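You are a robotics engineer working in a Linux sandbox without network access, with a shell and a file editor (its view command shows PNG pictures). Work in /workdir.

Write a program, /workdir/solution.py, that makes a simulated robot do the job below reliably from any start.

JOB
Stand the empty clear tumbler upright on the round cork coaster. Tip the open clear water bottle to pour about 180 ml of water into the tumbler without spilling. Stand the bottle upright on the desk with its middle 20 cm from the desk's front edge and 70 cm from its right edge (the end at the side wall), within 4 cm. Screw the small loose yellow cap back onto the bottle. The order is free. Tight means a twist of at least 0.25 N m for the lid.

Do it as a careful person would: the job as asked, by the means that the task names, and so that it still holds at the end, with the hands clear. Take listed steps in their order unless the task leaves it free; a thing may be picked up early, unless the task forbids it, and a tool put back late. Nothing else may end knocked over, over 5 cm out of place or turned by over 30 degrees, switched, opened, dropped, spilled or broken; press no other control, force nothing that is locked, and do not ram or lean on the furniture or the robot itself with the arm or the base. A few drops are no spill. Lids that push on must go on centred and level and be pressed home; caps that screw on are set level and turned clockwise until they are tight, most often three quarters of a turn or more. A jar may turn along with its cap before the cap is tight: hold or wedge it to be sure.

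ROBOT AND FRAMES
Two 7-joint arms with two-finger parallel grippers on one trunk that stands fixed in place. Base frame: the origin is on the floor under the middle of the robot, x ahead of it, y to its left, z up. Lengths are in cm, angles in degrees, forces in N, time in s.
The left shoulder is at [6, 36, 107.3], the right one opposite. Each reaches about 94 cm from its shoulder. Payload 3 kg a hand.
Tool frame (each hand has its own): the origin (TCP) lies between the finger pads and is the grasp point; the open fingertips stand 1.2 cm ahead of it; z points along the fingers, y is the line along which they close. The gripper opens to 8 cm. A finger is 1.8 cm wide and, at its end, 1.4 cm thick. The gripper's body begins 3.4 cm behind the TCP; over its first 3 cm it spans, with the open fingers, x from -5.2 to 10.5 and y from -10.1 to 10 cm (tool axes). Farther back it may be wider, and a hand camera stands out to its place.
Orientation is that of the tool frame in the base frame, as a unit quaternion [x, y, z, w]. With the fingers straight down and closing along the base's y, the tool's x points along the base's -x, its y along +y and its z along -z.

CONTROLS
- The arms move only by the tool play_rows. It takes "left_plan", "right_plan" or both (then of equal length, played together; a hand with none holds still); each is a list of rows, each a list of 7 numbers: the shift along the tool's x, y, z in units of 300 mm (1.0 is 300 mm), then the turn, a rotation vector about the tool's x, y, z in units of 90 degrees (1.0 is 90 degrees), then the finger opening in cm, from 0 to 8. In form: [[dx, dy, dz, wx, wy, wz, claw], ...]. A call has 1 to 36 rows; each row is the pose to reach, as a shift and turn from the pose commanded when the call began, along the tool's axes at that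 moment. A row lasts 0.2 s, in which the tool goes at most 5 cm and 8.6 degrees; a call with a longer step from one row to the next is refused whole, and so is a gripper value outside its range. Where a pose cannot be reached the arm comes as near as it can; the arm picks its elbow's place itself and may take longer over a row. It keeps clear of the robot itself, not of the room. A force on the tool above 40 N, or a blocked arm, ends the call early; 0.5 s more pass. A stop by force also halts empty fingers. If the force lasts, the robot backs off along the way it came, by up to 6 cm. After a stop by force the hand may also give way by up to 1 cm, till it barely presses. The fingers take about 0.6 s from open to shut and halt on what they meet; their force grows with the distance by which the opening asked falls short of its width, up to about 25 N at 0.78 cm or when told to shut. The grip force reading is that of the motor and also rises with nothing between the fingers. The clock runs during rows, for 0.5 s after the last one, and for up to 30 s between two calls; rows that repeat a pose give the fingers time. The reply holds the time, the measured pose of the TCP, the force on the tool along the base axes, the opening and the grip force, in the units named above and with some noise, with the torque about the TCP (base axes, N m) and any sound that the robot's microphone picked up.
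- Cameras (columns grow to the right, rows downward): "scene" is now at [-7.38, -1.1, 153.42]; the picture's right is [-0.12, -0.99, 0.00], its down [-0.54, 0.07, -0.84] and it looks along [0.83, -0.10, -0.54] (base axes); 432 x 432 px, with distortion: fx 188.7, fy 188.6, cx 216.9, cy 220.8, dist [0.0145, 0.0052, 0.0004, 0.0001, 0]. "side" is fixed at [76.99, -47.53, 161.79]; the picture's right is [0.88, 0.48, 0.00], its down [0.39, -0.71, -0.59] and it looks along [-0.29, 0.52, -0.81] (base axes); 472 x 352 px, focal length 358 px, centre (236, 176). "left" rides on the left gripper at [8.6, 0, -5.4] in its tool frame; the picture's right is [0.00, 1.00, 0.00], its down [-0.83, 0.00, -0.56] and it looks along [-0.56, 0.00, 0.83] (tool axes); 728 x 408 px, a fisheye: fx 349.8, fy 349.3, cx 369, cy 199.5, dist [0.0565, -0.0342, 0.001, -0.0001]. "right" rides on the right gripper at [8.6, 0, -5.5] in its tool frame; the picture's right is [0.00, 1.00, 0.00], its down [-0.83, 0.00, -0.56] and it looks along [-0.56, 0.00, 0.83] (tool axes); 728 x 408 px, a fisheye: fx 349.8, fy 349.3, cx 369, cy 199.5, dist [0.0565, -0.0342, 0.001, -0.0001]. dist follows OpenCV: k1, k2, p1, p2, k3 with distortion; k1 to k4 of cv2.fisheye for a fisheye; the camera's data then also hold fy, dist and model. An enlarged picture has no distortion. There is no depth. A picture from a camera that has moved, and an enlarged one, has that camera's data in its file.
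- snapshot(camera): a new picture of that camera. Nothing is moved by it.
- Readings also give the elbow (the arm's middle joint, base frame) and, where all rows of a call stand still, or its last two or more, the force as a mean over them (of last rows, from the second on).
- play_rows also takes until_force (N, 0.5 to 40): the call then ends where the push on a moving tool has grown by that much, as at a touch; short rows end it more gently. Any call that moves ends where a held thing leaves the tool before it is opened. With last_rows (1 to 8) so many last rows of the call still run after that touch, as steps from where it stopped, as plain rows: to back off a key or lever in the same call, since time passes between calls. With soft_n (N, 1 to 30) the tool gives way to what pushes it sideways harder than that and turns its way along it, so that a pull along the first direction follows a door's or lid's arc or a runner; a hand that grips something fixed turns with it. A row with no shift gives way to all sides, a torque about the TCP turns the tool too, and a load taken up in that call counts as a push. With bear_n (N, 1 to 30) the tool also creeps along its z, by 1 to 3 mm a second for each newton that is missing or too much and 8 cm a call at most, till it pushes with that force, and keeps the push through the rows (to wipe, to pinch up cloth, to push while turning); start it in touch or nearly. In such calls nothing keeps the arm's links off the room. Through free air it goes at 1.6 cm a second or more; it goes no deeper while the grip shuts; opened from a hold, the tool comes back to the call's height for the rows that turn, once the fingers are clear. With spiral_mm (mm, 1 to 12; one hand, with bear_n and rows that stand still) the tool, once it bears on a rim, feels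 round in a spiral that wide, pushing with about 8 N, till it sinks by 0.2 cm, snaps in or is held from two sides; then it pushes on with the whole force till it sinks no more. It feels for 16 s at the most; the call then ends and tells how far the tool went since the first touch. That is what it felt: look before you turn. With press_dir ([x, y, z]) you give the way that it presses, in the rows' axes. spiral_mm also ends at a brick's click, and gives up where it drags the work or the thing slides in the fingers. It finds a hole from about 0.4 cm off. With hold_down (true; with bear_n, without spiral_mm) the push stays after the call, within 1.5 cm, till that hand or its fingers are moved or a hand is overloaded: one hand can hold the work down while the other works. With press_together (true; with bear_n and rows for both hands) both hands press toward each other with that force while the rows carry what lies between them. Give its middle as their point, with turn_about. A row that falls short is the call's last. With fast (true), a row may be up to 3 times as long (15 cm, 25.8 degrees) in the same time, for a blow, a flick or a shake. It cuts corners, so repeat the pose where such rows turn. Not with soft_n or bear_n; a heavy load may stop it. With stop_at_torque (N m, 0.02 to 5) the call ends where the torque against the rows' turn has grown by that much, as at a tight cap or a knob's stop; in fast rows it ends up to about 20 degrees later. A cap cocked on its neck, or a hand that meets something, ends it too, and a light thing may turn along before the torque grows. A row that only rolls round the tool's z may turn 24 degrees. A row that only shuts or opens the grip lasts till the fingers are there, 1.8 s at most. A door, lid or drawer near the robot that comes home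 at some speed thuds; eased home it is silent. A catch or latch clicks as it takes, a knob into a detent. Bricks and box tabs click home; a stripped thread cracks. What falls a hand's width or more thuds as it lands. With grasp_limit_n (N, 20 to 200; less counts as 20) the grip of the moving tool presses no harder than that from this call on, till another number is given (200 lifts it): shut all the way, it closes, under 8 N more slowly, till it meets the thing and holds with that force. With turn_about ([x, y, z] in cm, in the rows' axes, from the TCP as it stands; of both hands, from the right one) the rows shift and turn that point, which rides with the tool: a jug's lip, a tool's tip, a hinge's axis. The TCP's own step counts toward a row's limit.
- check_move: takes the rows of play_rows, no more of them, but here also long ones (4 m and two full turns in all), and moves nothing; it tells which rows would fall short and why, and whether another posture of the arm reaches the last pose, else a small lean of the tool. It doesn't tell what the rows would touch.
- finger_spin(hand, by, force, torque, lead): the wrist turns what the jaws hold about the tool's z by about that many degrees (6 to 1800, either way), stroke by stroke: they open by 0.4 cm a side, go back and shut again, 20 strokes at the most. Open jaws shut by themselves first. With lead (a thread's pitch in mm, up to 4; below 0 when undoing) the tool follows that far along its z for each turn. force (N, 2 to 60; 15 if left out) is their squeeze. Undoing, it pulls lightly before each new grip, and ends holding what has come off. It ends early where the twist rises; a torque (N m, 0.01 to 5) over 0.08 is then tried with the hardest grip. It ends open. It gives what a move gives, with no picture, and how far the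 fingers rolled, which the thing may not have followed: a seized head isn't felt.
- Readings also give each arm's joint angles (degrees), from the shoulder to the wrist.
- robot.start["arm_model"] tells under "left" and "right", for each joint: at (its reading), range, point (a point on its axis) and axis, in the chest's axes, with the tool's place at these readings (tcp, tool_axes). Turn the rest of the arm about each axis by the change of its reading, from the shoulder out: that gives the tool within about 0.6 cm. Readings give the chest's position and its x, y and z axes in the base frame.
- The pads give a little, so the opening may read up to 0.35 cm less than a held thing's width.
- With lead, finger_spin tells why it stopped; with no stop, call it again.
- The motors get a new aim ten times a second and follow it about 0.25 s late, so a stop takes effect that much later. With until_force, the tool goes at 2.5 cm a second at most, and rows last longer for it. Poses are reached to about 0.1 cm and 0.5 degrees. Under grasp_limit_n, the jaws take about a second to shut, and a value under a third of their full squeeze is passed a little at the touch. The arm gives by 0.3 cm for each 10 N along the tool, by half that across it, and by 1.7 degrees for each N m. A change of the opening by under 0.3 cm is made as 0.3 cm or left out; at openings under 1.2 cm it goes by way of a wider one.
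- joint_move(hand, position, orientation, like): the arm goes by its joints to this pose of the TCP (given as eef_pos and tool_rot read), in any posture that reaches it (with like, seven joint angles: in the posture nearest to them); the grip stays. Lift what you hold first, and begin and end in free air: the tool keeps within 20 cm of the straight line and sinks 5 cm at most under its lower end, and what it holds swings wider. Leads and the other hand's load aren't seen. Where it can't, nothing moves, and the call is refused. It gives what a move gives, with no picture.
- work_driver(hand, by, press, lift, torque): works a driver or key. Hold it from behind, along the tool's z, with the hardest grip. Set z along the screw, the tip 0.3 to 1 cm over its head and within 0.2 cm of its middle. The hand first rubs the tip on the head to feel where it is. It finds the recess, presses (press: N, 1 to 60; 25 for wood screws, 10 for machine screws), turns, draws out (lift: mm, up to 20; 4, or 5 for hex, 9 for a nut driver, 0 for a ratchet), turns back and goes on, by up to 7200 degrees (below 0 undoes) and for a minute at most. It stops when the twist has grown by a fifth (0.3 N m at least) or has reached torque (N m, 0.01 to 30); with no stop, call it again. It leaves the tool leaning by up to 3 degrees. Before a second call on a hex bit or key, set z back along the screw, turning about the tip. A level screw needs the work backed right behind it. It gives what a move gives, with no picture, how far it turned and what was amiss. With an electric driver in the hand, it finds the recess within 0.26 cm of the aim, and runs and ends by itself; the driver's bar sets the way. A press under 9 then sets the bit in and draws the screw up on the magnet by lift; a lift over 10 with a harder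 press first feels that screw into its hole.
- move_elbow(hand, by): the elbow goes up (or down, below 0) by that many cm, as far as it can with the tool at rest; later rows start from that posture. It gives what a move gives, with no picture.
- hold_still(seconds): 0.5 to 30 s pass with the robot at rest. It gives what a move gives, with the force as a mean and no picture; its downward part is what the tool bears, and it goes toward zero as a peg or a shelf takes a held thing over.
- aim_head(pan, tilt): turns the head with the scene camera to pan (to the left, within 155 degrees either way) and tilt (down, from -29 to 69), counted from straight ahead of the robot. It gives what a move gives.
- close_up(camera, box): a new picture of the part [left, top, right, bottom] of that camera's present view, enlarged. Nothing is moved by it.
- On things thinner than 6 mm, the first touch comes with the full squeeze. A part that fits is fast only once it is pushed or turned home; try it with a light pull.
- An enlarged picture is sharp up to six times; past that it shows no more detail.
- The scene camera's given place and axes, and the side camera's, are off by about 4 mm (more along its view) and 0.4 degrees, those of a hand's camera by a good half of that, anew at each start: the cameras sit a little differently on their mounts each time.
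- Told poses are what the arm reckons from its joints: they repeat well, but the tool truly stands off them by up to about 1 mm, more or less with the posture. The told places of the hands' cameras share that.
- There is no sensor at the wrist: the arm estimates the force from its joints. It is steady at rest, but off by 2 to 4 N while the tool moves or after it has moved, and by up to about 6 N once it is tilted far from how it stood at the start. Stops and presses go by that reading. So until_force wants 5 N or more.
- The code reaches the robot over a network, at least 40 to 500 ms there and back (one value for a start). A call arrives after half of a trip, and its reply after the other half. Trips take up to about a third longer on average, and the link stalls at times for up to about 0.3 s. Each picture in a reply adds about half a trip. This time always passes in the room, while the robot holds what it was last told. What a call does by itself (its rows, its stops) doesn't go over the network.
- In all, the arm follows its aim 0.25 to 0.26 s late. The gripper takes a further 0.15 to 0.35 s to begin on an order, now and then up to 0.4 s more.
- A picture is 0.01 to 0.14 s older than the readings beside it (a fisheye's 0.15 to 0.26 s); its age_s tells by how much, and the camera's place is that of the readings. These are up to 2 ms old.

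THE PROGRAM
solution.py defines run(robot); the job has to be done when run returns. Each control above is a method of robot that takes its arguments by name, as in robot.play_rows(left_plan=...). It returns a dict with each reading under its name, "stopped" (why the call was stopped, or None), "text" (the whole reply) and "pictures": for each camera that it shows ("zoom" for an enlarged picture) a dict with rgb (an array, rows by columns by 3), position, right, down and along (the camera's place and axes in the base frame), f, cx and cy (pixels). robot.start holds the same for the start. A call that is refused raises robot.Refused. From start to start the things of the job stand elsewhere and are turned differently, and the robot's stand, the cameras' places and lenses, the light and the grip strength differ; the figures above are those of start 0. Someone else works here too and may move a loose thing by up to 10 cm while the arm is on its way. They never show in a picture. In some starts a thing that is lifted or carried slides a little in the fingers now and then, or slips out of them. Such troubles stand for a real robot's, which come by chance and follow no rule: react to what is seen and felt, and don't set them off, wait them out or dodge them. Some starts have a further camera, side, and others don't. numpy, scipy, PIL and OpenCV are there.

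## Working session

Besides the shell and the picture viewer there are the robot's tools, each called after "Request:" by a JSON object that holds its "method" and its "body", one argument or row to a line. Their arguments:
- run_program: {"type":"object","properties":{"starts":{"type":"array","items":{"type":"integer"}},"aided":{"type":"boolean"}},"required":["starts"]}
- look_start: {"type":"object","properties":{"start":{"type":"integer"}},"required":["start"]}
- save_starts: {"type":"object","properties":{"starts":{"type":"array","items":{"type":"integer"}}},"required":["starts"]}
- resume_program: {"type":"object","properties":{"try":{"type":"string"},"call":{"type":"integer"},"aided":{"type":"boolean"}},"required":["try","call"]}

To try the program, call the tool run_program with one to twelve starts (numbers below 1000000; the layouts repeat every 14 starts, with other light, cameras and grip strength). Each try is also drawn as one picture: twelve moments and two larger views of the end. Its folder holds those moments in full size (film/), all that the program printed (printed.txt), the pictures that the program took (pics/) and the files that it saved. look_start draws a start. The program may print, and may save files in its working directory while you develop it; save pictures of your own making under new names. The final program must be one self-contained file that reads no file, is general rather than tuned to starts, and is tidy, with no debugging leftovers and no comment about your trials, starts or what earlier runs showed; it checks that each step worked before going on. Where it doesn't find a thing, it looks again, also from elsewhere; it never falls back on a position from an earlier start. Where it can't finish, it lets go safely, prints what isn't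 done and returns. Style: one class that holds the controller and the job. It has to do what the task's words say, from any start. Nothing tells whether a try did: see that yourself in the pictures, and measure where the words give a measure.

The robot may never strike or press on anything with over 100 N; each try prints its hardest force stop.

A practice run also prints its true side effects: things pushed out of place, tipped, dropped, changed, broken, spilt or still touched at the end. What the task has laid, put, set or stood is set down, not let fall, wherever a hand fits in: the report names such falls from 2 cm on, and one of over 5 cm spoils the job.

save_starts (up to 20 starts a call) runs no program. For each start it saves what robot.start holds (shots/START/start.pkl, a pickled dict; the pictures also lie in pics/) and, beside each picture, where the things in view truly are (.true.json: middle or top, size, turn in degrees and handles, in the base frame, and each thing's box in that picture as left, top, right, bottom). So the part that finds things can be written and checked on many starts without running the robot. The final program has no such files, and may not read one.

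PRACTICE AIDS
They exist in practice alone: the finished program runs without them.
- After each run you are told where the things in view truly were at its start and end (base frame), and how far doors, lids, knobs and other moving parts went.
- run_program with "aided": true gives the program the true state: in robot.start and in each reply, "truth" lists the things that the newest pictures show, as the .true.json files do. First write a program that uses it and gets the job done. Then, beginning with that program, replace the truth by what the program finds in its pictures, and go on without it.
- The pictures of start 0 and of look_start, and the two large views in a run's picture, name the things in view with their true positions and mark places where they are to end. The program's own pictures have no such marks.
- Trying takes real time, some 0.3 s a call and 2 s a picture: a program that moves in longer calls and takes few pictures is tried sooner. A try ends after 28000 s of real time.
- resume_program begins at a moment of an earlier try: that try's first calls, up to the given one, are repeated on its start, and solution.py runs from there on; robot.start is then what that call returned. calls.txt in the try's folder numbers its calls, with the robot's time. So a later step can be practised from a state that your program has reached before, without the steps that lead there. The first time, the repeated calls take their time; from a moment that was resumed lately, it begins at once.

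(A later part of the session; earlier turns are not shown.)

```bash
cd /workdir && for d in $(ls -d runs/0{2,3,4}*_start* | grep -v '^runs/043'); do echo "$d | $(tail -1 $d/printed.txt | cut -c1-110)"; done | tail -110
```

```text
runs/021_start10 | Done, with 180 ml
runs/021_start3 | Done, with 178 ml
runs/021_start4 | Done, with 177 ml
runs/021_start7 | Done, with 179 ml
runs/022_start100 | Not done: screw the cap on, stand the bottle at its place
runs/022_start101 | Not done: screw the cap on, stand the bottle at its place
runs/022_start103 | Not done: screw the cap on, stand the bottle at its place
runs/022_start106 | Not done: screw the cap on, stand the bottle at its place
runs/023_start100 | Not done: screw the cap on, stand the bottle at its place
runs/023_start101 | Not done: screw the cap on, stand the bottle at its place
runs/023_start103 | Not done: screw the cap on, stand the bottle at its place
runs/023_start106 | Not done: screw the cap on, stand the bottle at its place
runs/024_start112 | 
runs/024_start113 | 
runs/024_start114 | 
runs/024_start115 | 
runs/024_start116 | 
runs/024_start117 | 
runs/024_start118 | 
runs/024_start119 | 
runs/024_start120 | 
runs/024_start121 | 
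runs/024_start122 | 
runs/024_start123 | 
runs/025_start127 | 
runs/025_start128 | 
runs/025_start138 | 
runs/025_start139 | 
runs/026_start128 | scene {'name': 'water bottle', 'centre': [81.9, 9.8, 85.9], 'size': [6.4, 6.4, 21.3], 'yaw': -84.0, 'tilt': 9,
runs/027_start128 | scene {'name': 'water bottle', 'centre': [77.2, 10.3, 85.7], 'size': [6.4, 6.4, 21.3], 'yaw': -90.0, 'tilt': 0
runs/028_start128 | KeyError: 't'
runs/029_start128 | 139.4 [77.23, 10.2, 86.98] [1.0, 0.3, -3.3] 5.97 26.7 [77.3, 10.2, 88.6] 0
runs/030_start139 | 
runs/031_start116 | 
runs/031_start128 | 
runs/031_start140 | 
runs/031_start141 | 
runs/031_start142 | 
runs/031_start143 | 
runs/031_start144 | 
runs/031_start145 | 
runs/031_start146 | 
runs/031_start147 | 
runs/031_start148 | 
runs/031_start149 | 
runs/032_start1000 | Done, with 180 ml in the tumbler
runs/032_start1001 | Done, with 178 ml in the tumbler
runs/032_start1002 | Done, with 175 ml in the tumbler
runs/032_start1003 | Done, with 181 ml in the tumbler
runs/032_start1004 | Done, with 174 ml in the tumbler
runs/032_start1005 | Done, with 179 ml in the tumbler
runs/032_start1006 | Done, with 175 ml in the tumbler
runs/033_start1007 | Not done: stand the tumbler on the coaster
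runs/033_start1008 | Done, with 180 ml in the tumbler
runs/033_start1009 | Done, with 175 ml in the tumbler
runs/033_start1010 | Done, with 179 ml in the tumbler
runs/033_start1011 | Done, with 174 ml in the tumbler
runs/033_start1012 | Done, with 181 ml in the tumbler
runs/033_start1013 | Done, with 175 ml in the tumbler
runs/035_start1014 | Done, with 178 ml in the tumbler
runs/035_start1015 | Done, with 174 ml in the tumbler
runs/035_start1016 | Done, with 175 ml in the tumbler
runs/035_start1017 | Not done: stand the tumbler on the coaster, pour the water, screw the cap on, stand the bottle at its place
runs/035_start1018 | Done, with 176 ml in the tumbler
runs/035_start1019 | Done, with 179 ml in the tumbler
runs/035_start1020 | Done, with 175 ml in the tumbler
runs/035_start1021 | Done, with 174 ml in the tumbler
runs/036_start1019 | [{'name': 'water bottle', 'centre': [76.2, 18.7, 85.7], 'size': [6.4, 6.4, 21.3], 'yaw': 165.0, 'tilt': 0, 'fo
runs/037_start1019 | [{'name': 'water bottle', 'centre': [66.1, 17.2, 85.7], 'size': [6.4, 6.4, 21.3], 'yaw': 162.0, 'tilt': 0, 'fo
runs/038_start1017 | [{'name': 'tumbler', 'centre': [66.5, -29.6, 79.9], 'size': [8.0, 7.8, 9.2], 'yaw': -139.0, 'tilt': 5, 'foot_t
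runs/039_start1019 | [{'name': 'tumbler', 'centre': [73.4, 6.1, 80.2], 'size': [8.0, 7.8, 9.2], 'yaw': 125.0, 'tilt': 0, 'foot_top_
runs/040_start1017 | 
runs/040_start1019 | 
runs/040_start155 | 
runs/040_start156 | 
runs/040_start163 | 
runs/040_start164 | 
runs/040_start165 | 
runs/040_start166 | 
runs/041_start164 | 
runs/041_start165 | 
runs/041_start168 | 
runs/041_start169 | 
runs/041_start170 | 
runs/041_start171 | 
runs/042_start169 | 
runs/042_start174 | 
runs/042_start178 | 
runs/042_start179 | 
runs/042_start181 | 
runs/042_start183 | 
```

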